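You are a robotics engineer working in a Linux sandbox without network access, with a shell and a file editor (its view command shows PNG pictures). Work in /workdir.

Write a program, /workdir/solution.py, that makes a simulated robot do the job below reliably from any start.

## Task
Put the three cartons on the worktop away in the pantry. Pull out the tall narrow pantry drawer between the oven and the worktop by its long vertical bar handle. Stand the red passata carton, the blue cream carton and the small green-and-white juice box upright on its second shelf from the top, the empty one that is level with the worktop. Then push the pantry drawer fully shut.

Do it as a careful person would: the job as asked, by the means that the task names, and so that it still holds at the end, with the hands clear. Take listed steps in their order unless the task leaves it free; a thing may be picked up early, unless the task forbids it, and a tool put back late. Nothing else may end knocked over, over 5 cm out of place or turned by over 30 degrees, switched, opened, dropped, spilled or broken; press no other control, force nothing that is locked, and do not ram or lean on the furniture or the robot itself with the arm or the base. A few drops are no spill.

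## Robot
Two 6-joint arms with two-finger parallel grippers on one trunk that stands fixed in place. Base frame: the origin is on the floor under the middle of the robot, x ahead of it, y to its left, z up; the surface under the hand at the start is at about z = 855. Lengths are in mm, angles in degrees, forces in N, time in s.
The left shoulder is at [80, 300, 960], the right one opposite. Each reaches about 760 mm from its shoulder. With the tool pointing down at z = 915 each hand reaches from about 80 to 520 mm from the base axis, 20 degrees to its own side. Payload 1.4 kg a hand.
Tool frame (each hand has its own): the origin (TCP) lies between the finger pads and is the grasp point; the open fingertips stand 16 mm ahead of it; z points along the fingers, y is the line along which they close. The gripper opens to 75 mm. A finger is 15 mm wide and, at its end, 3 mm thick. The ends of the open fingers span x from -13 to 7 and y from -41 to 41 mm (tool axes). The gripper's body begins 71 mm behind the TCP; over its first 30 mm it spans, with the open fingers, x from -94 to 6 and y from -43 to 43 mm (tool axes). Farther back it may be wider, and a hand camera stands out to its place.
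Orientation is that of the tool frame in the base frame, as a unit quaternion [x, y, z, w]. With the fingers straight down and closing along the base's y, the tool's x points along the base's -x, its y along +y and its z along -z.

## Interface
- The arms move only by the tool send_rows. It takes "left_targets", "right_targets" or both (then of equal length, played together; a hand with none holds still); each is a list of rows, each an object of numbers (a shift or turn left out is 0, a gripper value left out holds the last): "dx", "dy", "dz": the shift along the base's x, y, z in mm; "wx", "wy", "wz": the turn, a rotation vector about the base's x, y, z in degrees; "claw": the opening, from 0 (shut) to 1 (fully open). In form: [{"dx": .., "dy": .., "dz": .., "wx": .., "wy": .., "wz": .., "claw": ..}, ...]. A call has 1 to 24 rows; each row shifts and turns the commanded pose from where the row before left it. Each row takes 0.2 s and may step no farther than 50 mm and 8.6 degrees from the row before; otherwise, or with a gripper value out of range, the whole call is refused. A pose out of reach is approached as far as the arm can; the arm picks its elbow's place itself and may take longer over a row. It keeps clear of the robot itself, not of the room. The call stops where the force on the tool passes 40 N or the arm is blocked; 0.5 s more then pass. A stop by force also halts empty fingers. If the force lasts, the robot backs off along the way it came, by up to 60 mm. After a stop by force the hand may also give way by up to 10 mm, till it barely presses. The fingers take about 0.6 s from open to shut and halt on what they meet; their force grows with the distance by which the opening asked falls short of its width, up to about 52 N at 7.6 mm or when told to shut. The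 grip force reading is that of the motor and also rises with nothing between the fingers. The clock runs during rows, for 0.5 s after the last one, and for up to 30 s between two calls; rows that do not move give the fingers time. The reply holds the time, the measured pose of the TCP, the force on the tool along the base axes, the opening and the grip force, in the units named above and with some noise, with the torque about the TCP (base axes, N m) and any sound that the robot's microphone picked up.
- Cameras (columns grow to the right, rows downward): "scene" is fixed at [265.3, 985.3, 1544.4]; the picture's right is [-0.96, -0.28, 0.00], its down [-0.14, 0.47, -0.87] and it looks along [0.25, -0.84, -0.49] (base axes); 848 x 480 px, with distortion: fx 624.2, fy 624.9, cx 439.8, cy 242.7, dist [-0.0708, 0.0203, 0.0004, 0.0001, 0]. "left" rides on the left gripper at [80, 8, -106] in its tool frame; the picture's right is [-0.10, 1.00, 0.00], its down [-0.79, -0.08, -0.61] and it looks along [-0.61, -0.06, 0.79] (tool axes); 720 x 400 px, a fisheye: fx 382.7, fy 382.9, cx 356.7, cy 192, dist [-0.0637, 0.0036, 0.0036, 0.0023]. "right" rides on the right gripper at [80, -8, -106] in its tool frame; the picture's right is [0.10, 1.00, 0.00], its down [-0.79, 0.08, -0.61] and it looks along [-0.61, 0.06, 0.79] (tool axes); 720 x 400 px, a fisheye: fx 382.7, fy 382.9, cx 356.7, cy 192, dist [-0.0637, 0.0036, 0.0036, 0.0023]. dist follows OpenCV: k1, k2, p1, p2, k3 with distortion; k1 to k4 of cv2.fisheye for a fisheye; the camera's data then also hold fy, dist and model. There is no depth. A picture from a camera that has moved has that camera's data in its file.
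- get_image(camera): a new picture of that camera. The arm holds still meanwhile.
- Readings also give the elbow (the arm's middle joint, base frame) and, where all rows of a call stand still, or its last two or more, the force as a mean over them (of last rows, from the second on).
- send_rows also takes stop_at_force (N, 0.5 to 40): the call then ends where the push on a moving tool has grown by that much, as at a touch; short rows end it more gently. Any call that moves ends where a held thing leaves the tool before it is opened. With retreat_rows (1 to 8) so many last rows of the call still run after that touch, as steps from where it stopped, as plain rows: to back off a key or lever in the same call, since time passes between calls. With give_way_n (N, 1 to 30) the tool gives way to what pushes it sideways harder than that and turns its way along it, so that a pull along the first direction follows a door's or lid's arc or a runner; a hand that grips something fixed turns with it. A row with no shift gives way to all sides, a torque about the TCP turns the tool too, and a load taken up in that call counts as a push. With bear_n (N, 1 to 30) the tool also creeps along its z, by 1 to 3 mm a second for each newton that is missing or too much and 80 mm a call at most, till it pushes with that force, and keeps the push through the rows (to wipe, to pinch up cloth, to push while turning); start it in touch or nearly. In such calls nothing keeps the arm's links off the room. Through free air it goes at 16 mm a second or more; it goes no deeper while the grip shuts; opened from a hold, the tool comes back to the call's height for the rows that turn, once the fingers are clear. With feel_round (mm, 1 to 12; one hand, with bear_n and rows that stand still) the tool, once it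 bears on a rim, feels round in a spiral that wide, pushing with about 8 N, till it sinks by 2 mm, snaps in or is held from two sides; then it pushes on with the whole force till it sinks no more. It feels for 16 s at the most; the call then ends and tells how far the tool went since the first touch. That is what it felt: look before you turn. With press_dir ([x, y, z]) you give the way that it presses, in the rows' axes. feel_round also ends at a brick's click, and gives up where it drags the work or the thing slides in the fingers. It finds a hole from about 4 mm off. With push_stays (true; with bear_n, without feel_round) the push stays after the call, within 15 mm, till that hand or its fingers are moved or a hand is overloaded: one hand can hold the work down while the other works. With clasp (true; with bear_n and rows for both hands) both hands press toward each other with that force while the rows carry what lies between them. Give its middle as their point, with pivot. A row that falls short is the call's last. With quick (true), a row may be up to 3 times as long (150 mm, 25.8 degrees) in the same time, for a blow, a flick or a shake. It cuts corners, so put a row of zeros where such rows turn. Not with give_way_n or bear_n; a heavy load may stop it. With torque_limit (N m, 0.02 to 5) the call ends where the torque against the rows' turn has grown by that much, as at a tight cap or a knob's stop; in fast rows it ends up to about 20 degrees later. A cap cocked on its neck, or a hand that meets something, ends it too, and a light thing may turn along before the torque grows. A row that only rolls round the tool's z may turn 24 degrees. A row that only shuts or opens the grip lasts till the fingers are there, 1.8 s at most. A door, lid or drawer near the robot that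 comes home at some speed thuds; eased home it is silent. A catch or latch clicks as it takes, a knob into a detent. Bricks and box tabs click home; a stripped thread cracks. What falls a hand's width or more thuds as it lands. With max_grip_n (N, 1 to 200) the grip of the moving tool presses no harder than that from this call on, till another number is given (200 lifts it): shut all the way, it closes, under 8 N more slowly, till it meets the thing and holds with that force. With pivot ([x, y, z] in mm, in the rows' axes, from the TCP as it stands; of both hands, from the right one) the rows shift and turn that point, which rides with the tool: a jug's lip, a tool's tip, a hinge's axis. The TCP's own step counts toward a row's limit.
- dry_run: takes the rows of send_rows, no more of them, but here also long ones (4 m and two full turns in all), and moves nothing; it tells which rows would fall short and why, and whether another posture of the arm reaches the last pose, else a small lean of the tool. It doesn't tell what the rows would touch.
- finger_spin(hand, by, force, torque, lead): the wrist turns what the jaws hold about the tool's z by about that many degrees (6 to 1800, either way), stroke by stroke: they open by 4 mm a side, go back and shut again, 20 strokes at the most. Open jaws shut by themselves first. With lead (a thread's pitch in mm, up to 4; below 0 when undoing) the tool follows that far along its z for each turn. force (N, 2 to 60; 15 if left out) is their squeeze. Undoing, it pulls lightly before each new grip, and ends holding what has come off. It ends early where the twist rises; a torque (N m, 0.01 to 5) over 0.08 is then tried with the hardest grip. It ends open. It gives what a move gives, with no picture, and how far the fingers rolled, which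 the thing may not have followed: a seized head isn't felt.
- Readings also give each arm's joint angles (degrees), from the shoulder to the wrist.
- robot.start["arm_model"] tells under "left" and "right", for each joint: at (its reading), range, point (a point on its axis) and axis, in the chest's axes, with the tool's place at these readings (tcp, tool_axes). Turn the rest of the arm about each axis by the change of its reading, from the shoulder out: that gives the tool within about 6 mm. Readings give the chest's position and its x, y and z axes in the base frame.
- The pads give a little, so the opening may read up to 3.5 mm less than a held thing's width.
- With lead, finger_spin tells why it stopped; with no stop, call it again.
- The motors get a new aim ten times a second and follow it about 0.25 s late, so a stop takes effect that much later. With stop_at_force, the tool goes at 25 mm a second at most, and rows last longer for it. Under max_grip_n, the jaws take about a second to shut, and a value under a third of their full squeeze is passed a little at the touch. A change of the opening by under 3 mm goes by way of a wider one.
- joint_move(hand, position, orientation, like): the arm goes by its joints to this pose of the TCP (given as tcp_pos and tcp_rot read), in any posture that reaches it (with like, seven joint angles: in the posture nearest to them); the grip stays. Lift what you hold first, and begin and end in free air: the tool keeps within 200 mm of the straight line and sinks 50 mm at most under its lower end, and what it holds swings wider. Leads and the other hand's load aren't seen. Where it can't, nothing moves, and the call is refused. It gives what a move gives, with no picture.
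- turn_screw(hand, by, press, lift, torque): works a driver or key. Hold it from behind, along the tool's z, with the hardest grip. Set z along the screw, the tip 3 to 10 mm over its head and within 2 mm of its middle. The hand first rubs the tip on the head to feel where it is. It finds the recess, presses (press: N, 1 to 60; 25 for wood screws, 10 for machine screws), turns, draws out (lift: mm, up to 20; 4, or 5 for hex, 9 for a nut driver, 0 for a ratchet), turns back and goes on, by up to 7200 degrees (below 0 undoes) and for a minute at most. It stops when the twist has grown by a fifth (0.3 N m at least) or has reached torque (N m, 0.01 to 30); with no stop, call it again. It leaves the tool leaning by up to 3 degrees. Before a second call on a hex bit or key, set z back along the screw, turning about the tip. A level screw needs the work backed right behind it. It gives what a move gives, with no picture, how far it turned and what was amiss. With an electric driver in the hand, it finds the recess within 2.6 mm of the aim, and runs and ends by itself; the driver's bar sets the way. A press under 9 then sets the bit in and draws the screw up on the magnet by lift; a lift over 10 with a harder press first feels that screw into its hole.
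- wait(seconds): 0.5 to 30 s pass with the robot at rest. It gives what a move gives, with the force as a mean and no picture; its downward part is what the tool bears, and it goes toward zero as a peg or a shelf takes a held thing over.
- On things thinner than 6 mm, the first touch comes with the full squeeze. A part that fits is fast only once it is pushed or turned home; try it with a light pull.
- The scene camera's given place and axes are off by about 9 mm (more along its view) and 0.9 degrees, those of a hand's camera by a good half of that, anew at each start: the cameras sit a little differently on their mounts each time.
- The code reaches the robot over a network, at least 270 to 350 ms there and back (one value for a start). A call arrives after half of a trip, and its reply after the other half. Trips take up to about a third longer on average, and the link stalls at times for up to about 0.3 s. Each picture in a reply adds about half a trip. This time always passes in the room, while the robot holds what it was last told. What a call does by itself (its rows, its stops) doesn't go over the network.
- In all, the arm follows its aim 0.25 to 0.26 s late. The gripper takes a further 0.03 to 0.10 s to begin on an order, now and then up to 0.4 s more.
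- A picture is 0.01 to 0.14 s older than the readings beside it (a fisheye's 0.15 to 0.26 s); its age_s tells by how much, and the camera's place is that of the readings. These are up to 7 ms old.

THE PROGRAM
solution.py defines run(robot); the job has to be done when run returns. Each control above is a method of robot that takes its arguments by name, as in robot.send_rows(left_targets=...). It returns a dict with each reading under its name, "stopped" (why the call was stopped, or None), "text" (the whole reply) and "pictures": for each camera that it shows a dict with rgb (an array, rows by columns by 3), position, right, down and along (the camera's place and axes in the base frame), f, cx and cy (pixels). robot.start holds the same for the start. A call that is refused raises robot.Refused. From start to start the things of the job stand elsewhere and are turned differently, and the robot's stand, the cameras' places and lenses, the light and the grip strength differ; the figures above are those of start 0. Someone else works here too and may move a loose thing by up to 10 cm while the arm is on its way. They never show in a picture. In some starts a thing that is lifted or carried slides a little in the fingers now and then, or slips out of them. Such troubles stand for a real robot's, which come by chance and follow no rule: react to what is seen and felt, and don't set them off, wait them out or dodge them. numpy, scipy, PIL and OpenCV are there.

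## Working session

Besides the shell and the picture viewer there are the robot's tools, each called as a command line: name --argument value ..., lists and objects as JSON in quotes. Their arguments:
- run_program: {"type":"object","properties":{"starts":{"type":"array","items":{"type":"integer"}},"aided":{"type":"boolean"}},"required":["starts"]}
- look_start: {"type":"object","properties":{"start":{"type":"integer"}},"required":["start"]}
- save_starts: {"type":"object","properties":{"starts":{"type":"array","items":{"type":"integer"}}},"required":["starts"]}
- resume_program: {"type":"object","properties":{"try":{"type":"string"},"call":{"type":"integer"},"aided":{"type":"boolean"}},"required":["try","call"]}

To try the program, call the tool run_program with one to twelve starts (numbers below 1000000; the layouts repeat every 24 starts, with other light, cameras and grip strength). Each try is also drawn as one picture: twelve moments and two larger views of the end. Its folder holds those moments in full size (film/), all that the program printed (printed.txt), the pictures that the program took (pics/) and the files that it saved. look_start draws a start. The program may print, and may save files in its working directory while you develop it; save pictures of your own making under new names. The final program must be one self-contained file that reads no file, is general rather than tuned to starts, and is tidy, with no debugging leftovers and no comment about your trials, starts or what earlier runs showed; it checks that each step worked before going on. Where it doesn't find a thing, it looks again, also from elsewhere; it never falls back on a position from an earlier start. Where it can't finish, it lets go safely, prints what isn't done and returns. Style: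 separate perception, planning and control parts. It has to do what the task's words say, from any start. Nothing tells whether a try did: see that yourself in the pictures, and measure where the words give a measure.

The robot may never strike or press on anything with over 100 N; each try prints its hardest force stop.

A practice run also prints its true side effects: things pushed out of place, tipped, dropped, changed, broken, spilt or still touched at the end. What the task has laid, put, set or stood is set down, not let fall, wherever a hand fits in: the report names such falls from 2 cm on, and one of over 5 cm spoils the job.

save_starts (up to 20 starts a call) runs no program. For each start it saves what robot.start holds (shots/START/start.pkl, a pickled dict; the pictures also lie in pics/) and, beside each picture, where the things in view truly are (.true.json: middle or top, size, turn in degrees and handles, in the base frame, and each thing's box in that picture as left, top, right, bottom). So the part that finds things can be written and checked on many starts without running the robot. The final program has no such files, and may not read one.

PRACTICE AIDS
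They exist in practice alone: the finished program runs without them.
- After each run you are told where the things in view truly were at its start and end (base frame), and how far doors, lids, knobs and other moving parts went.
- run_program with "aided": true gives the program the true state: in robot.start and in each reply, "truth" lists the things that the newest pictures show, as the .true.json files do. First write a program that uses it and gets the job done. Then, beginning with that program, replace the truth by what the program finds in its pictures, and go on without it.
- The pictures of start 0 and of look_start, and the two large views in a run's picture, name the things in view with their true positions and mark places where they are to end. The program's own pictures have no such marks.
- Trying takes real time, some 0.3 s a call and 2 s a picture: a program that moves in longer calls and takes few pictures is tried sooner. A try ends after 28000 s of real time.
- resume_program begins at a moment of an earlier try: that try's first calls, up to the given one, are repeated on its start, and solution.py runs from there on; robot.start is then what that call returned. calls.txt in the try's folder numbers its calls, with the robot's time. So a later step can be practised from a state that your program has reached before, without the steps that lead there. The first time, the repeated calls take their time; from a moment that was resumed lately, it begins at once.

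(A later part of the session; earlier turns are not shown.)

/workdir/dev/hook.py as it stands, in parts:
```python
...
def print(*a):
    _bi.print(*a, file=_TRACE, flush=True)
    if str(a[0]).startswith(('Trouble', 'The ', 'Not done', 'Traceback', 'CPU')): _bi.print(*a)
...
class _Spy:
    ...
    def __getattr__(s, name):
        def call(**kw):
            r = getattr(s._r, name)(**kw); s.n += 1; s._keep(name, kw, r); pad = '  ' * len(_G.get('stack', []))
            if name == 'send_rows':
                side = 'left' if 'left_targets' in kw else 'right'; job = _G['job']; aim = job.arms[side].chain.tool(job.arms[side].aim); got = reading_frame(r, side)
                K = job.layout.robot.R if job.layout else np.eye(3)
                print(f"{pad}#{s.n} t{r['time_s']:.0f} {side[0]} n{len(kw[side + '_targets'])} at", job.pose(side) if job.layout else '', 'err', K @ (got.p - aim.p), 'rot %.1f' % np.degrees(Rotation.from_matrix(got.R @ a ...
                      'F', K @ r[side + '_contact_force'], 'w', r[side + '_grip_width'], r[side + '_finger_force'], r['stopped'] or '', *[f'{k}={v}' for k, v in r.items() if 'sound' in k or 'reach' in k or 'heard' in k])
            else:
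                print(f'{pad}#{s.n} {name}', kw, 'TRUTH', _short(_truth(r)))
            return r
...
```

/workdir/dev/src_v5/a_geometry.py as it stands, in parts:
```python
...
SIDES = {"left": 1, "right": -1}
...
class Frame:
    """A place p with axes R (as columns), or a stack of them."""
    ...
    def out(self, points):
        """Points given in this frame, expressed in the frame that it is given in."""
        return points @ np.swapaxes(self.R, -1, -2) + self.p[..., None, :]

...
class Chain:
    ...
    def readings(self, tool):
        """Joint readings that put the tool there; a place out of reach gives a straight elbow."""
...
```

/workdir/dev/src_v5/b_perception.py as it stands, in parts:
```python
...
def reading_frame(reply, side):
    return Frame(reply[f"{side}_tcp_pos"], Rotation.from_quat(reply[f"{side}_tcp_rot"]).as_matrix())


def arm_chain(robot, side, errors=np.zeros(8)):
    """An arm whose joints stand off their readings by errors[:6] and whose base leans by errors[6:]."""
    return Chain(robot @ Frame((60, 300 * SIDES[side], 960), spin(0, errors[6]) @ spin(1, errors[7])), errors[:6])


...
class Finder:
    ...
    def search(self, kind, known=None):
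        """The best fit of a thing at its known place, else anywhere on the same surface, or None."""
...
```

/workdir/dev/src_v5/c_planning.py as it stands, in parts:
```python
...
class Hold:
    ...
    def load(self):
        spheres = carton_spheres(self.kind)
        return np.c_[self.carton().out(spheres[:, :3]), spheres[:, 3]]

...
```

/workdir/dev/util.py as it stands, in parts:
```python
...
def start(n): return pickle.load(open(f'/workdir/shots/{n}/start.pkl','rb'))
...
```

run_program --starts '[1000,1001,1002,1003,1004,1005,1006,1007,1008,1009,1010,1011]' --aided false

```text
start 1000: the program ran to its end; ended at 465 s after 151 calls; force stops 0; side effects: none; picture: runs/013_start1000/film.png
truly, at the start (base frame, mm): narrow pantry drawer middle [492.0, -608.0, 745.0], slid to 0.0 (shut 0.0, open 440.0); juice box middle [4.0, -694.0, 914.0], turned -122.0 degrees; passata carton middle [279.0, -794.0, 921.0], turned -154.0 degrees; double cream carton middle [73.0, -786.0, 921.0], turned -107.0 degrees
truly, at the end (base frame, mm): narrow pantry drawer middle [492.0, -608.0, 745.0], slid to 0.0 (shut 0.0, open 440.0); juice box middle [415.0, -532.0, 909.0], turned -1.0 degrees; passata carton middle [421.0, -770.0, 916.0], turned -174.0 degrees; double cream carton middle [421.0, -624.0, 916.0], turned -10.0 degrees; lid middle [421.0, -624.0, 981.0], turned -10.0 degrees; lid middle [415.0, -532.0, 966.0], turned -1.0 degrees; lid middle [421.0, -770.0, 981.0], turned -174.0 degrees
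truly, parts that move: narrow pantry drawer slides from 0 (shut) to 440 (open) mm: 0 at the start, 0 to 406.7 on the way, 0 at the end; top drawer slides from 0 (shut) to 430 (open) mm: 0 at the start, 0 to 0 on the way, 0 at the end; oven temperature dial turns from 0 (shut) to 260 (open) degrees: 0 at the start, 0 to 0 on the way, 0 at the end
The three cartons are put away and the pantry is shut.
CPU 144.348765347

start 1001: the program ran to its end; ended at 567 s after 176 calls; force stops 0; side effects: none; picture: runs/013_start1001/film.png
truly, at the start (base frame, mm): narrow pantry drawer middle [919.0, 60.0, 745.0], slid to 0.0 (shut 0.0, open 440.0); juice box middle [434.0, -314.0, 914.0], turned -72.0 degrees; passata carton middle [612.0, -173.0, 921.0], turned 135.0 degrees; double cream carton middle [515.0, -465.0, 921.0], turned 63.0 degrees; lid middle [434.0, -314.0, 971.0], turned -72.0 degrees; lid middle [515.0, -465.0, 986.0], turned 63.0 degrees; top drawer middle [549.0, -453.0, 723.0], slid to 0.0 (shut 0.0, open 430.0); lid middle [612.0, -173.0, 986.0], turned 135.0 degrees
truly, at the end (base frame, mm): narrow pantry drawer middle [919.0, 60.0, 745.0], slid to -0.0 (shut 0.0, open 440.0)
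truly, parts that move: narrow pantry drawer slides from 0 (shut) to 440 (open) mm: 0 at the start, 0 to 415.4 on the way, -0 at the end; top drawer slides from 0 (shut) to 430 (open) mm: 0 at the start, 0 to 0 on the way, 0 at the end
The juice box has slid in the fingers and is set down for a new grip.
The three cartons are put away and the pantry is shut.
CPU 196.586600519

start 1002: the program ran to its end; ended at 403 s after 128 calls; force stops 0; side effects: none; picture: runs/013_start1002/film.png
truly, at the start (base frame, mm): narrow pantry drawer middle [543.0, -608.0, 745.0], slid to 0.0 (shut 0.0, open 440.0); juice box middle [115.0, -550.0, 914.0], turned 154.0 degrees; passata carton middle [324.0, -642.0, 921.0], turned 18.0 degrees; double cream carton middle [251.0, -768.0, 921.0], turned 18.0 degrees; lid middle [115.0, -550.0, 971.0], turned 154.0 degrees; lid middle [251.0, -768.0, 986.0], turned 18.0 degrees; top drawer middle [-82.0, -708.0, 723.0], slid to 0.0 (shut 0.0, open 430.0); red cup middle [0.0, -940.0, 925.0], turned -90.0 degrees
truly, at the end (base frame, mm): narrow pantry drawer middle [543.0, -608.0, 745.0], slid to -0.0 (shut 0.0, open 440.0); juice box middle [463.0, -539.0, 909.0], turned -90.0 degrees; passata carton middle [478.0, -763.0, 916.0], turned 5.0 degrees; double cream carton middle [465.0, -629.0, 916.0], turned 87.0 degrees; lid middle [463.0, -539.0, 966.0], turned -90.0 degrees; lid middle [478.0, -763.0, 981.0], turned 5.0 degrees; red cup middle [0.0, -940.0, 925.0], turned -90.0 degrees
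truly, parts that move: narrow pantry drawer slides from 0 (shut) to 440 (open) mm: 0 at the start, 0 to 398.9 on the way, -0 at the end; top drawer slides from 0 (shut) to 430 (open) mm: 0 at the start, 0 to 0 on the way, 0 at the end; oven temperature dial turns from 0 (shut) to 260 (open) degrees: 0 at the start, 0 to 0 on the way, 0 at the end
The three cartons are put away and the pantry is shut.
CPU 134.716174078

start 1003: the program ran to its end; ended at 661 s after 210 calls; force stops 0; side effects: none; picture: runs/013_start1003/film.png
truly, at the start (base frame, mm): narrow pantry drawer middle [919.0, 60.0, 745.0], slid to 0.0 (shut 0.0, open 440.0); juice box middle [530.0, -364.0, 914.0], turned -107.0 degrees; passata carton middle [605.0, -272.0, 921.0], turned -148.0 degrees; double cream carton middle [762.0, -310.0, 921.0], turned -137.0 degrees; lid middle [530.0, -364.0, 971.0], turned -107.0 degrees; lid middle [605.0, -272.0, 986.0], turned -148.0 degrees; top drawer middle [549.0, -453.0, 723.0], slid to 0.0 (shut 0.0, open 430.0); lid middle [762.0, -310.0, 986.0], turned -137.0 degrees; red cup middle [652.0, -607.0, 925.0], turned -45.0 degrees
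truly, at the end (base frame, mm): narrow pantry drawer middle [919.0, 60.0, 745.0], slid to -0.0 (shut 0.0, open 440.0)
truly, parts that move: narrow pantry drawer slides from 0 (shut) to 440 (open) mm: 0 at the start, 0 to 416.1 on the way, -0 at the end; top drawer slides from 0 (shut) to 430 (open) mm: 0 at the start, 0 to 0 on the way, 0 at the end
The three cartons are put away and the pantry is shut.
CPU 220.046129578

start 1004: the program ran to its end; ended at 420 s after 135 calls; force stops 0; side effects: none; picture: runs/013_start1004/film.png
truly, at the start (base frame, mm): narrow pantry drawer middle [919.0, -11.0, 745.0], slid to 0.0 (shut 0.0, open 440.0); juice box middle [611.0, -280.0, 914.0], turned 175.0 degrees; passata carton middle [665.0, -159.0, 921.0], turned 130.0 degrees; double cream carton middle [723.0, -322.0, 921.0], turned 142.0 degrees; lid middle [611.0, -280.0, 971.0], turned 175.0 degrees; top drawer middle [549.0, -523.0, 723.0], slid to 0.0 (shut 0.0, open 430.0); lid middle [665.0, -159.0, 986.0], turned 130.0 degrees; lid middle [723.0, -322.0, 986.0], turned 142.0 degrees
truly, at the end (base frame, mm): narrow pantry drawer middle [919.0, -11.0, 745.0], slid to -0.0 (shut 0.0, open 440.0)
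truly, parts that move: narrow pantry drawer slides from 0 (shut) to 440 (open) mm: 0 at the start, 0 to 420.4 on the way, -0 at the end; top drawer slides from 0 (shut) to 430 (open) mm: 0 at the start, 0 to 0 on the way, 0 at the end
The three cartons are put away and the pantry is shut.
CPU 114.227627776

start 1005: the program ran to its end; ended at 517 s after 178 calls; force stops 0; side effects: none; picture: runs/013_start1005/film.png
truly, at the start (base frame, mm): narrow pantry drawer middle [919.0, -11.0, 745.0], slid to 0.0 (shut 0.0, open 440.0); juice box middle [569.0, -339.0, 914.0], turned -43.0 degrees; passata carton middle [650.0, -192.0, 921.0], turned 95.0 degrees; double cream carton middle [722.0, -302.0, 921.0], turned -1.0 degrees; lid middle [569.0, -339.0, 971.0], turned -43.0 degrees; lid middle [650.0, -192.0, 986.0], turned 95.0 degrees; top drawer middle [549.0, -523.0, 723.0], slid to 0.0 (shut 0.0, open 430.0); lid middle [722.0, -302.0, 986.0], turned -1.0 degrees
truly, at the end (base frame, mm): narrow pantry drawer middle [919.0, -11.0, 745.0], slid to -0.0 (shut 0.0, open 440.0)
truly, parts that move: narrow pantry drawer slides from 0 (shut) to 440 (open) mm: 0 at the start, 0 to 419.5 on the way, -0 at the end; top drawer slides from 0 (shut) to 430 (open) mm: 0 at the start, 0 to 0 on the way, 0 at the end
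Trouble: the right arm stopped: what it held has slipped.
Trouble: the right arm stopped: what it held has slipped.
The three cartons are put away and the pantry is shut.
CPU 140.188803994

start 1006: the program ran to its end; ended at 440 s after 143 calls; force stops 0; side effects: none; picture: runs/013_start1006/film.png
truly, at the start (base frame, mm): narrow pantry drawer middle [543.0, -558.0, 745.0], slid to 0.0 (shut 0.0, open 440.0); juice box middle [151.0, -747.0, 914.0], turned 36.0 degrees; passata carton middle [241.0, -571.0, 921.0], turned -116.0 degrees; double cream carton middle [120.0, -883.0, 921.0], turned -155.0 degrees; lid middle [241.0, -571.0, 986.0], turned -116.0 degrees
truly, at the end (base frame, mm): narrow pantry drawer middle [543.0, -558.0, 745.0], slid to 0.0 (shut 0.0, open 440.0); juice box middle [451.0, -488.0, 909.0], turned 90.0 degrees; passata carton middle [484.0, -718.0, 916.0], turned -30.0 degrees; lid middle [484.0, -718.0, 981.0], turned -30.0 degrees
truly, parts that move: narrow pantry drawer slides from 0 (shut) to 440 (open) mm: 0 at the start, 0 to 399.3 on the way, 0 at the end; oven temperature dial turns from 0 (shut) to 260 (open) degrees: 0 at the start, 0 to 0 on the way, 0 at the end; top drawer slides from 0 (shut) to 430 (open) mm: 0 at the start, 0 to 0 on the way, 0 at the end
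The three cartons are put away and the pantry is shut.
CPU 146.76784609

start 1007: the program ran to its end; ended at 519 s after 176 calls; force stops 0; side effects: none; picture: runs/013_start1007/film.png
truly, at the start (base frame, mm): narrow pantry drawer middle [919.0, -11.0, 745.0], slid to 0.0 (shut 0.0, open 440.0); juice box middle [664.0, -193.0, 914.0], turned -50.0 degrees; passata carton middle [698.0, -107.0, 921.0], turned -126.0 degrees; double cream carton middle [837.0, -281.0, 921.0], turned -116.0 degrees; lid middle [664.0, -193.0, 971.0], turned -50.0 degrees; top drawer middle [549.0, -523.0, 723.0], slid to 0.0 (shut 0.0, open 430.0); lid middle [698.0, -107.0, 986.0], turned -126.0 degrees
truly, at the end (base frame, mm): narrow pantry drawer middle [919.0, -11.0, 745.0], slid to -0.0 (shut 0.0, open 440.0)
truly, parts that move: narrow pantry drawer slides from 0 (shut) to 440 (open) mm: 0 at the start, 0 to 418.3 on the way, -0 at the end; top drawer slides from 0 (shut) to 430 (open) mm: 0 at the start, 0 to 0 on the way, 0 at the end
Trouble: the right hand is held up by something.
The three cartons are put away and the pantry is shut.
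CPU 144.202910574

start 1008: the program ran to its end; ended at 690 s after 220 calls; force stops 0; side effects: none; picture: runs/013_start1008/film.png
truly, at the start (base frame, mm): narrow pantry drawer middle [919.0, 60.0, 745.0], slid to 0.0 (shut 0.0, open 440.0); juice box middle [541.0, -293.0, 914.0], turned -178.0 degrees; passata carton middle [725.0, -37.0, 921.0], turned 86.0 degrees; double cream carton middle [665.0, -321.0, 921.0], turned -158.0 degrees; lid middle [541.0, -293.0, 971.0], turned -178.0 degrees; top drawer middle [549.0, -453.0, 723.0], slid to 0.0 (shut 0.0, open 430.0); lid middle [665.0, -321.0, 986.0], turned -158.0 degrees; lid middle [725.0, -37.0, 986.0], turned 86.0 degrees; red cup middle [764.0, -552.0, 925.0], turned -45.0 degrees
truly, at the end (base frame, mm): narrow pantry drawer middle [919.0, 60.0, 745.0], slid to -0.0 (shut 0.0, open 440.0)
truly, parts that move: narrow pantry drawer slides from 0 (shut) to 440 (open) mm: 0 at the start, 0 to 415 on the way, -0 at the end; top drawer slides from 0 (shut) to 430 (open) mm: 0 at the start, 0 to 0 on the way, 0 at the end
The passata carton has slid in the fingers and is set down for a new grip.
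The three cartons are put away and the pantry is shut.
CPU 232.577720455

start 1009: the program ran to its end; ended at 8 s after 3 calls; force stops 0; side effects: none; picture: runs/013_start1009/film.png
truly, at the start (base frame, mm): narrow pantry drawer middle [492.0, -558.0, 745.0], slid to 0.0 (shut 0.0, open 440.0); juice box middle [0.0, -658.0, 914.0], turned -143.0 degrees; passata carton middle [56.0, -554.0, 921.0], turned -106.0 degrees; double cream carton middle [168.0, -657.0, 921.0], turned -18.0 degrees; lid middle [56.0, -554.0, 986.0], turned -106.0 degrees; lid middle [168.0, -657.0, 986.0], turned -18.0 degrees; lid middle [0.0, -658.0, 971.0], turned -143.0 degrees; top drawer middle [-132.0, -658.0, 723.0], slid to 0.0 (shut 0.0, open 430.0); red cup middle [-50.0, -894.0, 925.0], turned -90.0 degrees
truly, at the end (base frame, mm): narrow pantry drawer middle [492.0, -558.0, 745.0], slid to 0.0 (shut 0.0, open 440.0); juice box middle [0.0, -658.0, 914.0], turned -143.0 degrees; passata carton middle [56.0, -554.0, 921.0], turned -106.0 degrees; double cream carton middle [168.0, -657.0, 921.0], turned -18.0 degrees; lid middle [168.0, -657.0, 986.0], turned -18.0 degrees; lid middle [56.0, -554.0, 986.0], turned -106.0 degrees; lid middle [0.0, -658.0, 971.0], turned -143.0 degrees; red cup middle [-50.0, -894.0, 925.0], turned -90.0 degrees
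truly, parts that move: narrow pantry drawer slides from 0 (shut) to 440 (open) mm: 0 at the start, 0 to 0 on the way, 0 at the end; top drawer slides from 0 (shut) to 430 (open) mm: 0 at the start, 0 to 0 on the way, 0 at the end
Trouble: the right arm stopped: right hand out of reach, approached as far as the arm can.
Not done: the passata carton was not seen upright on the shelf; the cream carton was not seen upright on the shelf; the juice box was not seen upright on the shelf.
CPU 1.202184633

start 1010: the program ran to its end; ended at 731 s after 213 calls; force stops 0; side effects: none; picture: runs/013_start1010/film.png
truly, at the start (base frame, mm): narrow pantry drawer middle [919.0, 60.0, 745.0], slid to 0.0 (shut 0.0, open 440.0); juice box middle [478.0, -407.0, 914.0], turned -63.0 degrees; passata carton middle [564.0, -214.0, 921.0], turned 137.0 degrees; double cream carton middle [664.0, -431.0, 921.0], turned -91.0 degrees; lid middle [478.0, -407.0, 971.0], turned -63.0 degrees; lid middle [564.0, -214.0, 986.0], turned 137.0 degrees; top drawer middle [549.0, -453.0, 723.0], slid to 0.0 (shut 0.0, open 430.0); lid middle [664.0, -431.0, 986.0], turned -91.0 degrees; red cup middle [641.0, -618.0, 925.0], turned -45.0 degrees
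truly, at the end (base frame, mm): narrow pantry drawer middle [919.0, 60.0, 745.0], slid to -0.0 (shut 0.0, open 440.0)
truly, parts that move: narrow pantry drawer slides from 0 (shut) to 440 (open) mm: 0 at the start, 0 to 416 on the way, -0 at the end; top drawer slides from 0 (shut) to 430 (open) mm: 0 at the start, 0 to 0 on the way, 0 at the end
Trouble: the left arm stopped: stopped in row 10 (left hand): the arm was blocked; the commanded pose is now the measured one.
Trouble: the left arm stopped: stopped in row 10 (left hand): the arm was blocked; the commanded pose is now the measured one.
The three cartons are put away and the pantry is shut.
CPU 275.262712698

start 1011: the program ran to its end; ended at 472 s after 155 calls; force stops 0; side effects: none; picture: runs/013_start1011/film.png
truly, at the start (base frame, mm): narrow pantry drawer middle [919.0, -11.0, 745.0], slid to 0.0 (shut 0.0, open 440.0); juice box middle [456.0, -433.0, 914.0], turned 144.0 degrees; passata carton middle [705.0, -325.0, 921.0], turned -78.0 degrees; double cream carton middle [633.0, -397.0, 921.0], turned -37.0 degrees; lid middle [456.0, -433.0, 971.0], turned 144.0 degrees; lid middle [633.0, -397.0, 986.0], turned -37.0 degrees; top drawer middle [549.0, -523.0, 723.0], slid to 0.0 (shut 0.0, open 430.0); lid middle [705.0, -325.0, 986.0], turned -78.0 degrees
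truly, at the end (base frame, mm): narrow pantry drawer middle [919.0, -11.0, 745.0], slid to -0.0 (shut 0.0, open 440.0)
truly, parts that move: narrow pantry drawer slides from 0 (shut) to 440 (open) mm: 0 at the start, 0 to 416.5 on the way, -0 at the end; top drawer slides from 0 (shut) to 430 (open) mm: 0 at the start, 0 to 0 on the way, 0 at the end
The juice box has slid in the fingers and is set down for a new grip.
The three cartons are put away and the pantry is shut.
CPU 134.944132411
```

```bash
cd /workdir
cat runs/013_start1009/trace.txt | cut -c1-400; python3 - <<'EOF'
import pickle
L=pickle.load(open('runs/013_start1009/log.pkl','rb'))
for e in L:
    r=e['reply']; print(e['name'], {k:r[k] for k in r if ('tcp_pos' in k or 'tcp_rot' in k or 'joint' in k or 'reach' in k)})
print(L[2]['kw'])
print(L[2]['reply']['text'])
EOF
```

```text
> lift_hands
  #1 t4 l n14 at  err [0.4 0.3 0.8] rot 0.4 F [ 2.6 -0.5  2.3] w 74.9 0.0 
  #2 t7 r n15 at  err [ 23.3 -51.9 -40. ] rot 18.4 F [ 0.9  1.4 -3.5] w 75.4 0.1  right hand out of reach, approached as far as the arm can=row 10 (row 10: joint 4 at its end (1 is at the shoulder); short by 10.0 mm and 2.0 degrees)
  #3 wait {'seconds': 0.5} TRUTH {}
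! lift_hands Blocked('the right arm stopped: right hand out of reach, approached as far as the arm can')
Trouble: the right arm stopped: right hand out of reach, approached as far as the arm can.
> not_done
< not_done cpu 0.0 (the passata carton was not seen upright on the shelf,the cream carton was not seen upright on the shelf,the juice box was not seen upright on the shelf)
Not done: the passata carton was not seen upright on the shelf; the cream carton was not seen upright on the shelf; the juice box was not seen upright on the shelf.
CPU 1.202184633
start {'left_tcp_pos': [398.2, 300.4, 885.1], 'left_tcp_rot': [0.001, 1.0, -0.003, 0.002], 'left_joint angles': [-0.2, 26.8, 0.0, 93.2, 59.8, 89.6, -0.3], 'right_tcp_pos': [163.2, -538.9, 987.4], 'right_tcp_rot': [-0.003, 1.0, -0.006, 0.011], 'right_joint angles': [-58.7, 0.6, 0.0, 102.1, 76.0, 89.3, -59.1]}
send_rows {'left_tcp_pos': [398.6, 300.7, 1055.9], 'left_tcp_rot': [0.001, 0.961, -0.002, 0.275], 'left_joint angles': [-0.2, -3.5, 0.0, 93.6, 58.0, 89.7, -0.3], 'right_tcp_pos': [163.4, -538.8, 987.4], 'right_tcp_rot': [-0.004, 1.0, -0.006, 0.011], 'right_joint angles': [-58.7, 0.6, 0.0, 102.1, 76.0, 89.3, -59.1], "left joints allow a turn about the tool's z of": [120.0, -120.0]}
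send_rows {'left_tcp_pos': [398.5, 300.7, 1055.8], 'left_tcp_rot': [0.001, 0.961, -0.002, 0.275], 'left_joint angles': [-0.2, -3.5, 0.0, 93.7, 58.0, 89.7, -0.3], 'right_tcp_pos': [186.7, -590.7, 1117.4], 'right_tcp_rot': [-0.02, 0.978, -0.112, 0.175], 'right_joint angles': [-66.4, 3.0, 0.0, 69.8, 87.2, 76.6, -66.3], 'right hand out of reach, approached as far as the arm can': 'row 10 (row 10: joint 4 at its end (1 is at the shoulder); short by 10.0 mm and 2.0 degrees)', "right joints allow a turn about the tool's z of": [10.0, -50.0]}
wait {'left_tcp_pos': [398.5, 300.7, 1055.7], 'left_tcp_rot': [0.001, 0.961, -0.002, 0.275], 'left_joint angles': [-0.2, -3.5, 0.0, 93.7, 57.9, 89.7, -0.3], 'right_tcp_pos': [186.6, -590.7, 1117.5], 'right_tcp_rot': [-0.02, 0.978, -0.113, 0.175], 'right_joint angles': [-66.4, 2.9, 0.0, 69.8, 87.2, 76.6, -66.3]}
{'right_targets': [{'dx': 0.3697764514290327, 'dy': -0.6671422446783026, 'dz': 4.627485864527898, 'wx': 1.107848339003546, 'wy': -0.1282163807119857, 'wz': 0.05947263060493331}, {'dx': 0.16910472919806807, 'dy': 0.07893971836472247, 'dz': 13.761797942374187, 'wx': 0.003577631259616006, 'wy': 0.0021880978635978997, 'wz': 0.05106010562958476}, {'dx': 0.23511623615127064, 'dy': 0.11446217461423203, 'dz': 19.320778356001256, 'wx': 0.0011761183602535784, 'wy': 0.0007752860448453587, 'wz': 0.07165316272837072}, {'dx': 1.9960616035241117, 'dy': -2.8567509774078417, 'dz': 17.56036657353002, 'wx': -0.6994969955619378, 'wy': -0.4193723009148008, 'wz': 0.06622214978637661}, {'dx': 8.843482135992161, 'dy': -14.262629032420023, 'dz': 15.825083199668825, 'wx': -3.3943461230603242, 'wy': -2.039350079421783, 'wz': 0.061123107887837834}, {'dx': 8.449679352220897, 'dy': -13.590831837169048, 'dz': 15.628992069069227, 'wx': -3.23278537625829, 'wy': -1.94521329462495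, 'wz': 0.05629972130563056}, {'dx': 0.4933505853018971, 'dy': -5.337037673646364, 'dz': 17.413271814812106, 'wx': -2.3241347111405393, 'wy': -4.326385020283508, 'wz': 0.25845606411621086}, {'dx': 0.9558793014295475, 'dy': -5.553020789469315, 'dz': 12.834841391352256, 'wx': -1.3613265464930653, 'wy': -4.234738932437176, 'wz': 0.6703405826596245}, {'dx': 0.6415634214606598, 'dy': -6.154409142681061, 'dz': 13.218709064813083, 'wx': -1.5505480732152994, 'wy': -4.16022887011829, 'wz': 0.7554475767823584}, {'dx': 0.34365753640980756, 'dy': -7.001811191459524, 'dz': 13.124378374664275, 'wx': -1.6747777400100692, 'wy': -4.027353983068751, 'wz': 0.8475594435458875}, {'dx': 0.6017763370354885, 'dy': -9.769862110997337, 'dz': 9.67001658100844, 'wx': -1.2305739727730594, 'wy': -3.682182621653821, 'wz': 0.9276241421890215}, {'dx': -0.8615391152384007, 'dy': -8.140098485337717, 'dz': 14.236596105605486, 'wx': -2.2268851992372407, 'wy': -3.836123164567685, 'wz': 1.0211263543944622}, {'dx': -1.499512366878406, 'dy': -8.695554320483666, 'dz': 14.52026672113061, 'wx': -2.50152972361548, 'wy': -3.6506764779713134, 'wz': 1.1459185877714502}, {'dx': -1.3791297211024016, 'dy': -6.087928560499449, 'dz': 9.805574584266651, 'wx': -1.832664599639366, 'wy': -2.312858839109164, 'wz': 0.8363526055892212}, {'dx': -0.808602118109178, 'dy': -3.1257527828483944, 'dz': 4.930850957284747, 'wx': -0.9681635723910474, 'wy': -1.116175900340463, 'wz': 0.44008591372340955}]}
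time_s: 6.6
left_tcp_pos: [398.5, 300.7, 1055.8]
left_tcp_rot: [0.001, 0.961, -0.002, 0.275]
left_contact_force: [3.5, -0.8, 2.8]
left_wrist_torque: [0.03, 0.1, 0.03]
left_grip_width: 74.9
left_finger_force: 0.0
left_joint angles: [-0.2, -3.5, 0.0, 93.7, 58.0, 89.7, -0.3]
left_elbow: [64.7, 302.2, 1222.3]
right_tcp_pos: [186.7, -590.7, 1117.4]
right_tcp_rot: [-0.02, 0.978, -0.112, 0.175]
right_contact_force: [0.9, 1.4, -3.5]
right_wrist_torque: [-0.02, 0.01, -0.05]
right_grip_width: 75.4
right_finger_force: 0.1
right_joint angles: [-66.4, 3.0, 0.0, 69.8, 87.2, 76.6, -66.3]
right_elbow: [71.6, -329.8, 1225.7]
right hand out of reach, approached as far as the arm can: row 10 (row 10: joint 4 at its end (1 is at the shoulder); short by 10.0 mm and 2.0 degrees)
right joints allow a turn about the tool's z of: [10.0, -50.0]
chest position: [-0.1, -0.0, 960.0]
chest axes: [[1.0, 0.0, 0.0], [0.0, 1.0, 0.0], [0.0, 0.0, 1.0]]
```

```bash
cd /workdir && for r in 1005 1007 1010; do echo == $r; grep -n -B7 -A3 "^Trouble" runs/013_start$r/trace.txt | grep -v "layout \[" | cut -c1-260; done
```

```text
== 1005
88-      #43 get_image {'camera': 'right'} TRUTH {}
90-    #44 t154 r n6 at [-186.3  477.   934.5 -173.3    8.1] err [-1.6 -1.2  1. ] rot 0.5 F [0.8 0.3 1. ] w 36.0 57.7 
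91-    #45 t156 r n10 at [-183.4  479.6  970.  -173.3    8. ] err [0.1 0.2 1.4] rot 0.7 F [-0.2  0.4 -2.4] w 26.0 57.8 
92-    #46 wait {'seconds': 0.5} TRUTH {}
93-  ! take Blocked('the right arm stopped: what it held has slipped')
94-! move_cartons Blocked('the right arm stopped: what it held has slipped')
95:Trouble: the right arm stopped: what it held has slipped.
96-> move_cartons
97-  > resume right
98-        #47 get_image {'camera': 'right'} TRUTH {}
--
193-      #90 get_image {'camera': 'right'} TRUTH {}
195-    #91 t280 r n6 at [-274.4  352.5  947.4 -131.1   15.3] err [ 0.  -2.7  4.2] rot 0.6 F [1.7 3.1 1.7] w 54.6 57.7 
196-    #92 t283 r n10 at [-271.   353.5  985.  -131.1   15. ] err [-2.6 -3.8 13. ] rot 2.3 F [-1.4 -1.2  0.6] w 25.4 58.1 
197-    #93 wait {'seconds': 0.5} TRUTH {}
198-  ! take Blocked('the right arm stopped: what it held has slipped')
199-! move_cartons Blocked('the right arm stopped: what it held has slipped')
200:Trouble: the right arm stopped: what it held has slipped.
201-> move_cartons
202-  > resume right
203-        #94 get_image {'camera': 'right'} TRUTH {}
== 1007
193-      #92 get_image {'camera': 'right'} TRUTH {}
195-    #93 t294 r n6 at [-341.6  255.   985.2 -131.8   -0. ] err [ 0.9 -1.6  2.7] rot 1.2 F [-7.1 -7.1  0.3] w 26.0 54.0 
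196-    #94 t297 r n10 at [-337.5  256.6 1020.  -131.5   -0. ] err [ 1.6 -0.2 26.1] rot 2.8 F [ 2.8  4.  -0.5] w 26.0 54.5 
197-    #95 t300 r n10 at [-341.5  255.1  986.7 -131.8   -0. ] err [-0.6  0.4  5.9] rot 1.1 F [2.7 1.6 1.4] w 26.0 54.1 
198-  ! take Blocked('the right hand is held up by something')
199-! move_cartons Blocked('the right hand is held up by something')
200:Trouble: the right hand is held up by something.
201-> move_cartons
202-  > resume right
203-        #96 get_image {'camera': 'right'} TRUTH {}
== 1010
88-      #43 get_image {'camera': 'left'} TRUTH {}
90-    #44 t180 l n6 at [-153.7  442.2  938.4 -175.     8.1] err [-1.3 -0.1  2.9] rot 0.3 F [ 4.8  0.4 -0.5] w 46.6 54.8 
91-    #45 t183 l n10 at [-149.8  441.8  974.  -175.     8. ] err [  2.4   0.4 -26.4] rot 3.8 F [ 1.1  0.2 -0.5] w 46.6 54.4 stopped in row 10 (left hand): the arm was blocked; the commanded pose is now the measured one
92-    #46 wait {'seconds': 0.5} TRUTH {}
93-  ! take Blocked('the left arm stopped: stopped in row 10 (left hand): the arm was blocked; the commanded pose is now the measured one')
94-! move_cartons Blocked('the left arm stopped: stopped in row 10 (left hand): the arm was blocked; the commanded pose is now the measured one')
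95:Trouble: the left arm stopped: stopped in row 10 (left hand): the arm was blocked; the commanded pose is now the measured one.
96-> move_cartons
97-  > resume left
98-        #47 get_image {'camera': 'left'} TRUTH {}
--
136-      #63 get_image {'camera': 'left'} TRUTH {}
138-    #64 t247 l n6 at [-128.3  442.7  926.8 -175.8   15.1] err [-0.2 -1.1  2.1] rot 0.6 F [ 7.3  0.  -1.8] w 46.4 55.6 
139-    #65 t250 l n10 at [-124.5  441.9  963.  -175.7   15. ] err [  4.9  -0.  -26. ] rot 3.9 F [ 0.7  0.3 -0.6] w 46.4 55.5 stopped in row 10 (left hand): the arm was blocked; the commanded pose is now the measured one
140-    #66 wait {'seconds': 0.5} TRUTH {}
141-  ! take Blocked('the left arm stopped: stopped in row 10 (left hand): the arm was blocked; the commanded pose is now the measured one')
142-! move_cartons Blocked('the left arm stopped: stopped in row 10 (left hand): the arm was blocked; the commanded pose is now the measured one')
143:Trouble: the left arm stopped: stopped in row 10 (left hand): the arm was blocked; the commanded pose is now the measured one.
144-> move_cartons
145-  > resume left
146-        #67 get_image {'camera': 'left'} TRUTH {}
```

```bash
cd /workdir && python3 - <<'EOF'
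import pickle,glob,re,numpy as np
np.set_printoptions(linewidth=200,suppress=True,precision=0)
seen={}
for f in glob.glob('shots/*/start.pkl'):
    n=int(f.split('/')[1]); s=pickle.load(open(f,'rb')); seen[n]=s
for f in glob.glob('runs/01[23]_*/log.pkl')+glob.glob('runs/009_*/log.pkl'):
    n=int(re.search(r'start(\d+)',f).group(1))
    if n not in seen: seen[n]=pickle.load(open(f,'rb'))[0]['reply']
odd=0
for n in sorted(seen):
    s=seen[n]
    l,r=np.array(s['left_tcp_pos']),np.array(s['right_tcp_pos'])
    if np.abs(l-[396,300,888]).max()>15 or np.abs(r-[396,-300,888]).max()>15:
        odd+=1; print(n,n%24,l,r,np.array(s['left_joint angles']),np.array(s['right_joint angles']))
print(odd,'of',len(seen))
EOF
```

```text
1 1 [398. 302. 885.] [ 162. -542.  888.] [-0. 27.  0. 93. 60. 90. -0.] [-59.   5.   0. 121.  53.  90. -59.]
6 6 [393. 298. 892.] [ 306. -298.  884.] [ 0. 26.  0. 92. 62. 90. -0.] [  0.   8.   0. 118.  54.  90.  -0.]
9 9 [395. 301. 889.] [ 161. -540.  889.] [-0. 27.  0. 93. 61. 90. -0.] [-59.   5.   0. 121.  54.  90. -59.]
10 10 [398. 299. 884.] [ 307. -300.  884.] [ 0. 27.  0. 93. 60. 90. -0.] [  0.   8.   0. 118.  53.  90.  -0.]
12 12 [397. 299. 887.] [ 380. -409.  886.] [ 0. 27.  0. 93. 60. 90. -0.] [-16.  26.   0.  94.  59.  90. -17.]
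14 14 [396. 302. 884.] [ 292. -378.  884.] [-0. 27.  0. 93. 60. 90. -0.] [-16.   7.   0. 119.  53.  90. -16.]
15 15 [398. 298. 886.] [ 307. -298.  885.] [ 0. 27.  0. 93. 60. 90. -0.] [  0.   8.   0. 118.  53.  90.  -0.]
17 17 [396. 300. 886.] [ 307. -302.  885.] [-0. 27.  0. 93. 61. 90. -0.] [ -0.   8.   0. 118.  54.  90.  -0.]
18 18 [397. 303. 886.] [ 186. -624.  887.] [-0. 27.  0. 93. 60. 90. -0.] [-62.  23.   0.  98.  59.  90. -62.]
30 6 [393. 300. 891.] [ 306. -301.  884.] [ 0. 26.  0. 92. 62. 90. -0.] [ -0.   8.   0. 118.  54.  90.  -0.]
33 9 [394. 302. 887.] [ 161. -540.  889.] [ 0. 27.  0. 93. 61. 90. -0.] [-59.   5.   0. 120.  54.  90. -59.]
38 14 [397. 302. 884.] [ 292. -378.  884.] [-0. 27.  0. 93. 60. 90. -0.] [-16.   7.   0. 119.  53.  90. -16.]
39 15 [398. 303. 886.] [ 307. -302.  885.] [-0. 27.  0. 93. 60. 90. -0.] [ -0.   8.   0. 118.  53.  90.  -0.]
49 1 [397. 303. 885.] [ 161. -540.  988.] [-0. 27.  0. 93. 60. 90. -0.] [-59.   1.   0. 102.  76.  90. -59.]
54 6 [392. 300. 891.] [ 306. -300.  884.] [-0. 27.  0. 92. 62. 90. -0.] [ -0.   8.   0. 118.  54.  90.  -0.]
57 9 [395. 303. 888.] [ 162. -541.  889.] [-0. 27.  0. 93. 61. 90. -0.] [-59.   5.   0. 121.  53.  90. -59.]
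58 10 [398. 297. 885.] [ 307. -300.  884.] [ 0. 27.  0. 93. 60. 90. -0.] [ -0.   8.   0. 118.  53.  90.  -0.]
60 12 [397. 302. 887.] [ 380. -410.  886.] [-0. 27.  0. 93. 60. 90. -0.] [-16.  26.   0.  94.  59.  90. -17.]
62 14 [397. 302. 884.] [ 293. -378.  884.] [-0. 27.  0. 93. 60. 90. -0.] [-16.   7.   0. 119.  53.  90. -16.]
63 15 [398. 298. 885.] [ 307. -301.  885.] [ 0. 27.  0. 93. 60. 90. -0.] [  0.   8.   0. 118.  53.  90.  -0.]
65 17 [396. 301. 886.] [ 306. -301.  885.] [-0. 27.  0. 93. 61. 90. -0.] [ -0.   8.   0. 118.  54.  90.  -0.]
66 18 [397. 298. 886.] [ 188. -628.  891.] [ 0. 27.  0. 93. 60. 90. -0.] [-62.  23.   0.  97.  59.  90. -62.]
73 1 [398. 302. 885.] [ 162. -542.  888.] [-0. 27.  0. 93. 60. 90. -0.] [-59.   5.   0. 121.  53.  90. -59.]
78 6 [393. 299. 891.] [ 306. -301.  884.] [ 0. 26.  0. 92. 62. 90. -0.] [ -0.   8.   0. 118.  54.  90.  -0.]
81 9 [397. 302. 889.] [ 159. -537.  886.] [-0. 26.  0. 93. 61. 90. -0.] [-59.   5.   0. 121.  54.  90. -59.]
82 10 [398. 303. 885.] [ 308. -300.  884.] [-0. 27.  0. 93. 60. 90. -0.] [  0.   8.   0. 118.  53.  90.  -0.]
84 12 [397. 300. 887.] [ 380. -410.  886.] [-0. 27.  0. 93. 60. 90. -0.] [-16.  26.   0.  94.  59.  90. -17.]
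86 14 [397. 302. 884.] [ 292. -378.  884.] [-0. 27.  0. 93. 60. 90. -0.] [-16.   7.   0. 119.  53.  90. -16.]
87 15 [398. 301. 885.] [ 307. -303.  885.] [-0. 27.  0. 93. 60. 90. -0.] [ -0.   8.   0. 118.  53.  91.  -0.]
89 17 [396. 301. 886.] [ 307. -300.  885.] [-0. 27.  0. 93. 60. 90. -0.] [ -0.   8.   0. 118.  54.  90.  -0.]
90 18 [397. 300. 886.] [ 189. -629.  891.] [ 0. 27.  0. 93. 60. 90. -0.] [-62.  23.   0.  97.  58.  90. -62.]
97 1 [398. 302. 885.] [ 162. -542.  888.] [-0. 27.  0. 93. 60. 90. -0.] [-59.   5.   0. 121.  53.  90. -59.]
102 6 [394. 298. 890.] [ 305. -300.  884.] [ 0. 26.  0. 92. 62. 90. -0.] [  0.   8.   0. 118.  54.  90.  -0.]
108 12 [398. 299. 887.] [ 380. -409.  886.] [ 0. 27.  0. 93. 60. 90. -0.] [-16.  26.   0.  94.  59.  90. -17.]
1001 17 [396. 300. 887.] [ 306. -302.  885.] [ 0. 26.  0. 93. 60. 90. -0.] [ -0.   8.   0. 118.  54.  90.  -0.]
1002 18 [396. 303. 886.] [ 186. -624.  887.] [-0. 27.  0. 93. 60. 90. -0.] [-62.  23.   0.  98.  59.  90. -62.]
1009 1 [398. 300. 885.] [ 163. -539.  987.] [-0. 27.  0. 93. 60. 90. -0.] [-59.   1.   0. 102.  76.  89. -59.]
37 of 100
```

```bash
cd /workdir && cat > dev/t_lift.py <<'EOF'
# error of the hand at the end of each first lift
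import sys,re,glob,os
for d in sorted(sum((glob.glob(f'runs/{a}*') for a in sys.argv[1:]),[])):
    f=d+'/trace.txt' if os.path.exists(d+'/trace.txt') else d+'/printed.txt'
    L=open(f).read().split('\n'); out=[]
    for i,l in enumerate(L):
        m=re.match(r'\s*> take Move\(\S+ (\w)\w+ \[(\w\w\w).* p(-?\d+) h(\d+)',l)
        if m:
            rows=[x for x in L[i+1:i+16] if re.match(r'\s*#\d+ t',x)]
            k=next((j for j,x in enumerate(rows) if ' n6 ' in x and j and float(re.search(r' w \S+ (\S+)',x).group(1))>20),None)
            if k is not None and k+1<len(rows):
                e=[float(re.search(r'err \[(.*?)\]',x).group(1).split()[2]) for x in rows[k:k+2]]
                out.append(f'{m[1]}{m[2]} p{m[3]} {e[0]:.0f},{e[1]:.0f}')
    print(d[5:],' | '.join(out))
EOF
python3 dev/t_lift.py 012 013
```

```text
012_start102 rjui p42 1,-3 | ljui p15 1,-9 | rcre p32 4,2 | lcre p8 2,5 | rpas p26 2,-6 | lpas p8 2,-4
012_start108 rpas p26 1,-4 | rjui p26 1,-2 | rcre p26 10,5
012_start89 ljui p15 2,-5 | lpas p8 2,-9 | rcre p32 4,2 | lcre p8 3,3
012_start90 rjui p26 1,-0 | rcre p26 4,3 | rpas p26 -0,-1
012_start91 rjui p32 0,-3 | ljui p8 1,-5 | rpas p26 1,-5 | lpas p8 3,-8 | rcre p15 9,33 | rcre p21 1,11 | lcre p15 3,2
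012_start92 lpas p8 1,-8 | rjui p15 2,-2 | rcre p15 2,2
012_start93 rjui p8 1,-2 | rcre p15 3,4 | lpas p8 1,10
012_start94 rjui p26 2,-2 | rcre p26 5,2 | rpas p21 -1,5
012_start95 rjui p21 0,-5 | rpas p15 2,-1 | rcre p-4 6,14 | rcre p8 2,1
012_start96 rjui p32 2,-3 | ljui p15 -1,-8 | rcre p32 1,6 | lcre p8 4,8 | rpas p10 1,-7 | lpas p8 1,-8
012_start97 rcre p21 4,2 | rpas p56 -1,-2 | rjui p26 -0,-2 | rpas p21 3,-2 | rpas p21 -0,-4
012_start98 lpas p8 2,-10 | rjui p32 0,-3 | ljui p15 3,-5 | rcre p32 3,2 | lcre p15 2,1
013_start1000 rjui p26 0,-2 | rcre p21 4,5 | rpas p25 0,-2 | rpas p21 1,-2
013_start1001 ljui p15 0,0 | ljui p15 2,0 | lpas p8 4,-8 | rcre p32 4,2 | lcre p8 3,6
013_start1002 rjui p26 -0,-0 | rcre p26 5,4 | rpas p21 -1,-2
013_start1003 rjui p32 2,-3 | ljui p15 2,-1 | rpas p26 2,-3 | lpas p8 3,-8 | rcre p15 -0,17 | lcre p15 3,5
013_start1004 lpas p8 2,-5 | rjui p15 0,-3 | rcre p15 1,2
013_start1005 rjui p8 1,1 | rjui p15 2,-2 | rcre p15 4,13 | rcre p21 6,5 | lpas p8 2,-9
013_start1006 rjui p26 2,-2 | rcre p26 3,2 | rpas p21 -1,2
013_start1007 rjui p21 1,-4 | rpas p15 3,-6 | rcre p0 3,26 | rcre p-4 2,3 | rcre p8 2,1
013_start1008 rjui p32 1,-3 | ljui p15 1,-6 | rcre p32 1,0 | lcre p8 3,4 | rpas p10 1,-7 | lpas p8 0,-4 | lpas p8 3,-8
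013_start1009 
013_start1010 lpas p8 3,-26 | lpas p15 2,-26 | lpas p21 1,-9 | rjui p32 -0,-2 | ljui p15 2,-6 | rcre p32 3,0 | lcre p15 6,2
013_start1011 rcre p15 1,1 | rjui p15 -0,-3 | rjui p15 2,-2 | rpas p15 3,-6
```

```bash
cd /workdir && cat > dev/t_cmd.py <<'EOF'
# commanded joints (rows summed since the start) against measured ones: t_cmd.py run:from:to
from lib import *
for a in sys.argv[1:]:
    run,lo,hi=a.split(':'); L=pickle.load(open(f'runs/{run.replace("_","_start")}/log.pkl','rb')); print('==',a)
    cmd={s:reading_frame(L[0]['reply'],s) for s in SIDES}; ch={s:arm_chain(Frame(),s) for s in SIDES}
    for n,e in enumerate(L):
        if e['name']!='send_rows': continue
        s='left' if 'left_targets' in e['kw'] else 'right'; r=e['reply']
        for row in e['kw'][s+'_targets']:
            g=lambda *k: np.array([row.get(x,0.) for x in k])
            cmd[s]=Frame(cmd[s].p+g('dx','dy','dz'),Rotation.from_rotvec(g('wx','wy','wz'),degrees=True).as_matrix()@cmd[s].R)
        m=reading_frame(r,s)
        if int(lo)<=n<=int(hi):
            q=ch[s].readings(m); c=ch[s].readings(cmd[s])
            print(n,s[0],'meas',q,'cmd-meas',c-q,'dp',cmd[s].p-m.p,'z %.0f'%m.p[2],r[s+'_contact_force'],r[s+'_wrist_torque'],(r['stopped'] or '')[:30],[v[:90] for k,v in r.items() if 'reach' in k])
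        if r['stopped']: cmd[s]=m
EOF
python3 dev/t_cmd.py 012_91:141:149 013_1007:89:95 013_1010:40:45 013_1010:60:65 012_98:40:46
```

```text
== 012_91:141:149
141 r meas [ 8.1 66.7 36.1  5.6 45.7 14.9] cmd-meas [-0.2  0.4  0.5 -0.  -0.4 -0.4] dp [-0.4 -1.7 -8.3] z 966 [-9.7, -1.0, -0.7] [0.05, -0.09, -0.04]  []
142 r meas [ 8.  67.2 37.7  4.7 45.4 14.2] cmd-meas [-0.2 -0.4 -0.   0.  -0.3  0.1] dp [ 0.5 -1.6  4.7] z 950 [5.2, 1.1, 0.0] [-0.01, 0.04, -0.06]  []
143 r meas [ 7.9 66.9 38.1  4.6 45.3 14.5] cmd-meas [-0.2 -0.7 -0.7  0.2 -0.1 -0. ] dp [ 1.  -1.6 12.9] z 951 [-1.5, -0.2, -2.3] [-0.03, -0.03, 0.0]  []
144 r meas [ 7.9 66.9 36.8  4.9 45.3 14.6] cmd-meas [-0.1 -1.1 -0.   0.1  0.   0. ] dp [-0.3 -1.1 12.5] z 960 [5.8, 1.3, -0.2] [-0.01, -0.02, -0.03]  []
145 r meas [ 7.9 66.9 36.8  4.9 45.4 14.5] cmd-meas [-0.1 -1.1 -0.   0.1 -0.   0.1] dp [-0.2 -0.9 12.6] z 960 [5.0, 0.7, -0.1] [0.04, -0.11, -0.02]  []
147 r meas [ 7.8 66.8 35.3  4.8 45.4 14.6] cmd-meas [-0.1 -1.5  1.2 -1.2  0.2  0. ] dp [-0.6 -1.1 12.2] z 972 [12.4, 2.2, -1.1] [-0.01, 0.08, 0.03]  []
148 r meas [ 7.8 62.5 31.8  9.8 46.1 14.7] cmd-meas [-0.1 -0.1 -0.9  0.6  0.3 -0.1] dp [-1.  -1.9  7. ] z 1034 [3.2, 0.7, 0.1] [0.05, -0.12, 0.02]  []
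149 r meas [ 7.8 64.7 37.6  3.9 45.3 14.9] cmd-meas [ 0.2  0.5 -0.2 -0.7  0.3  0. ] dp [ 1.3  1.4 -1.3] z 983 [-3.0, -1.1, -0.6] [0.01, -0.07, -0.01]  []
== 013_1007:89:95
89 r meas [  1.5  74.9  25.2 -12.2  -1.4  -1.9] cmd-meas [ 0.2  0.2  0.8 -0.7  0.5  0.2] dp [ 0.3  1.6 -6.4] z 1010 [-11.1, -1.0, -0.7] [-0.05, -0.09, 0.02]  []
90 r meas [  1.4  74.5  30.1 -17.4  -1.5  -1.9] cmd-meas [ 0.2 -0.6  0.8  0.2  0.5  0.2] dp [-1.   1.4  0.3] z 995 [9.5, -0.2, 0.1] [0.0, 0.04, -0.01]  []
91 r meas [  1.5  74.4  30.3 -18.   -1.3  -1.8] cmd-meas [ 0.2 -0.5  0.6  0.7  0.4  0.1] dp [-1.2  1.  -1.5] z 997 [0.8, -0.2, -0.9] [0.0, -0.13, 0.04]  []
93 r meas [  1.5  74.1  30.9 -18.3  -1.4  -1.9] cmd-meas [ 0.2 -0.8 -0.3 -0.8  0.5  0.1] dp [-0.2  1.  15.3] z 998 [10.0, -0.2, 0.3] [0.0, 0.04, 0.05]  []
94 r meas [  1.5  71.2  24.8 -11.   -1.7  -1.8] cmd-meas [ 0.2 -1.   1.5 -1.7  0.1 -0. ] dp [-0.9  2.8  7.6] z 1056 [-4.8, -0.7, -0.5] [0.0, -0.08, -0.02]  []
95 r meas [  1.3  73.6  30.5 -17.4  -1.3  -1.9] cmd-meas [-0.1  0.3  0.1 -1.5  0.4  0.2] dp [ 1.  -1.8  1.4] z 1003 [-3.0, 0.8, 1.4] [-0.01, 0.08, 0.0]  []
== 013_1010:40:45
41 l meas [-48.4  56.   67.1 -30.1  -9.1  -5.4] cmd-meas [ 0.3  0.8 -0.3  0.4  0.4  0.3] dp [ 2.5  1.6 -8.3] z 968 [-6.8, 7.1, 0.7] [-0.07, -0.05, 0.08]  []
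42 l meas [-48.3  56.   66.7 -29.5  -9.   -5.5] cmd-meas [ 0.2  0.7  0.  -0.2  0.2  0.3] dp [ 2.   1.7 -8.4] z 968 [-2.3, 1.9, 2.5] [0.08, 0.1, 0.09]  []
44 l meas [-48.3  56.1  66.6 -29.7  -9.   -5.4] cmd-meas [ 0.2 -0.3 -0.2 -3.1  0.3  0.1] dp [ 3.7 -0.8 17.9] z 970 [-3.8, 3.0, -0.5] [-0.01, 0.01, 0.04]  []
45 l meas [-48.3  53.3  66.6 -23.1  -9.   -5.4] cmd-meas [ 0.3 -3.  -1.1 -5.   0.3  0.2] dp [ 5.  -1.2 65.5] z 976 [-0.9, 0.6, -0.5] [-0.03, 0.0, 0.0] stopped in row 10 (left hand): []
== 013_1010:60:65
60 l meas [-48.3  51.   72.8 -24.1  -8.5  -6.4] cmd-meas [ 0.2  1.5 -0.9  3.2  0.7  0.3] dp [ -1.    2.6 -23.5] z 956 [-8.3, 7.0, 1.8] [-0.1, -0.03, 0.01]  []
61 l meas [-48.1  51.   72.9 -23.7  -7.3  -5.9] cmd-meas [ 0.1  1.7 -0.9  3.   0.1  0.1] dp [ -0.8   2.7 -23.9] z 954 [-4.7, 3.9, 0.4] [-0.03, -0.02, 0.04]  []
62 l meas [-48.1  51.   72.9 -23.8  -7.4  -5.8] cmd-meas [ 0.1  1.6 -0.9  3.1  0.2 -0. ] dp [ -1.2   2.4 -23.8] z 954 [-2.7, 2.2, 0.7] [0.06, 0.08, 0.06]  []
64 l meas [-48.   50.9  72.7 -23.6  -7.3  -5.8] cmd-meas [ 0.   0.6 -0.9 -0.4  0.1 -0.1] dp [ 2.  -2.3  1.8] z 956 [-5.3, 5.0, -1.8] [-0.07, -0.06, 0.05]  []
65 l meas [-48.   48.2  72.2 -16.6  -7.3  -5.8] cmd-meas [ 0.1 -2.2 -1.5 -2.3  0.  -0. ] dp [ 5.3 -3.8 47.2] z 964 [-0.7, 0.3, -0.6] [-0.04, 0.02, 0.0] stopped in row 10 (left hand): []
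== 012_98:40:46
41 l meas [-48.7  56.3  66.8 -29.8 -10.2  -6.2] cmd-meas [ 0.3  0.8 -0.6  0.6  0.3  0.3] dp [ 2.7  1.2 -6.8] z 966 [-5.2, 6.4, 1.4] [-0.04, -0.04, 0.04]  []
42 l meas [-48.7  56.5  66.2 -29.2 -10.4  -6.2] cmd-meas [ 0.3  0.6 -0.  -0.   0.4  0.3] dp [ 1.9  1.5 -6.9] z 966 [-4.5, 4.2, 0.8] [0.02, -0.04, 0.07]  []
44 l meas [-48.7  56.4  66.1 -29.2 -10.4  -6.1] cmd-meas [ 0.3 -0.3 -0.4 -3.   0.4  0.2] dp [ 4.4 -0.7 19.6] z 968 [-0.9, 0.9, -1.8] [-0.04, 0.03, -0.05]  []
45 l meas [-48.4  53.   65.7 -24.5 -10.   -6.1] cmd-meas [ 0.1 -2.5 -0.9 -3.  -0.   0.3] dp [ 2.5  0.1 50.5] z 992 [1.6, -3.3, -5.2] [-0.04, -0.04, 0.02]  []
46 l meas [-48.4  52.4  65.6 -24.3 -10.1  -5.8] cmd-meas [ 0.1 -2.4 -0.5 -3.  -0.2  0.1] dp [ 1.6  0.7 45.8] z 999 [2.6, -3.3, -4.0] [-0.07, -0.01, 0.0]  []
```

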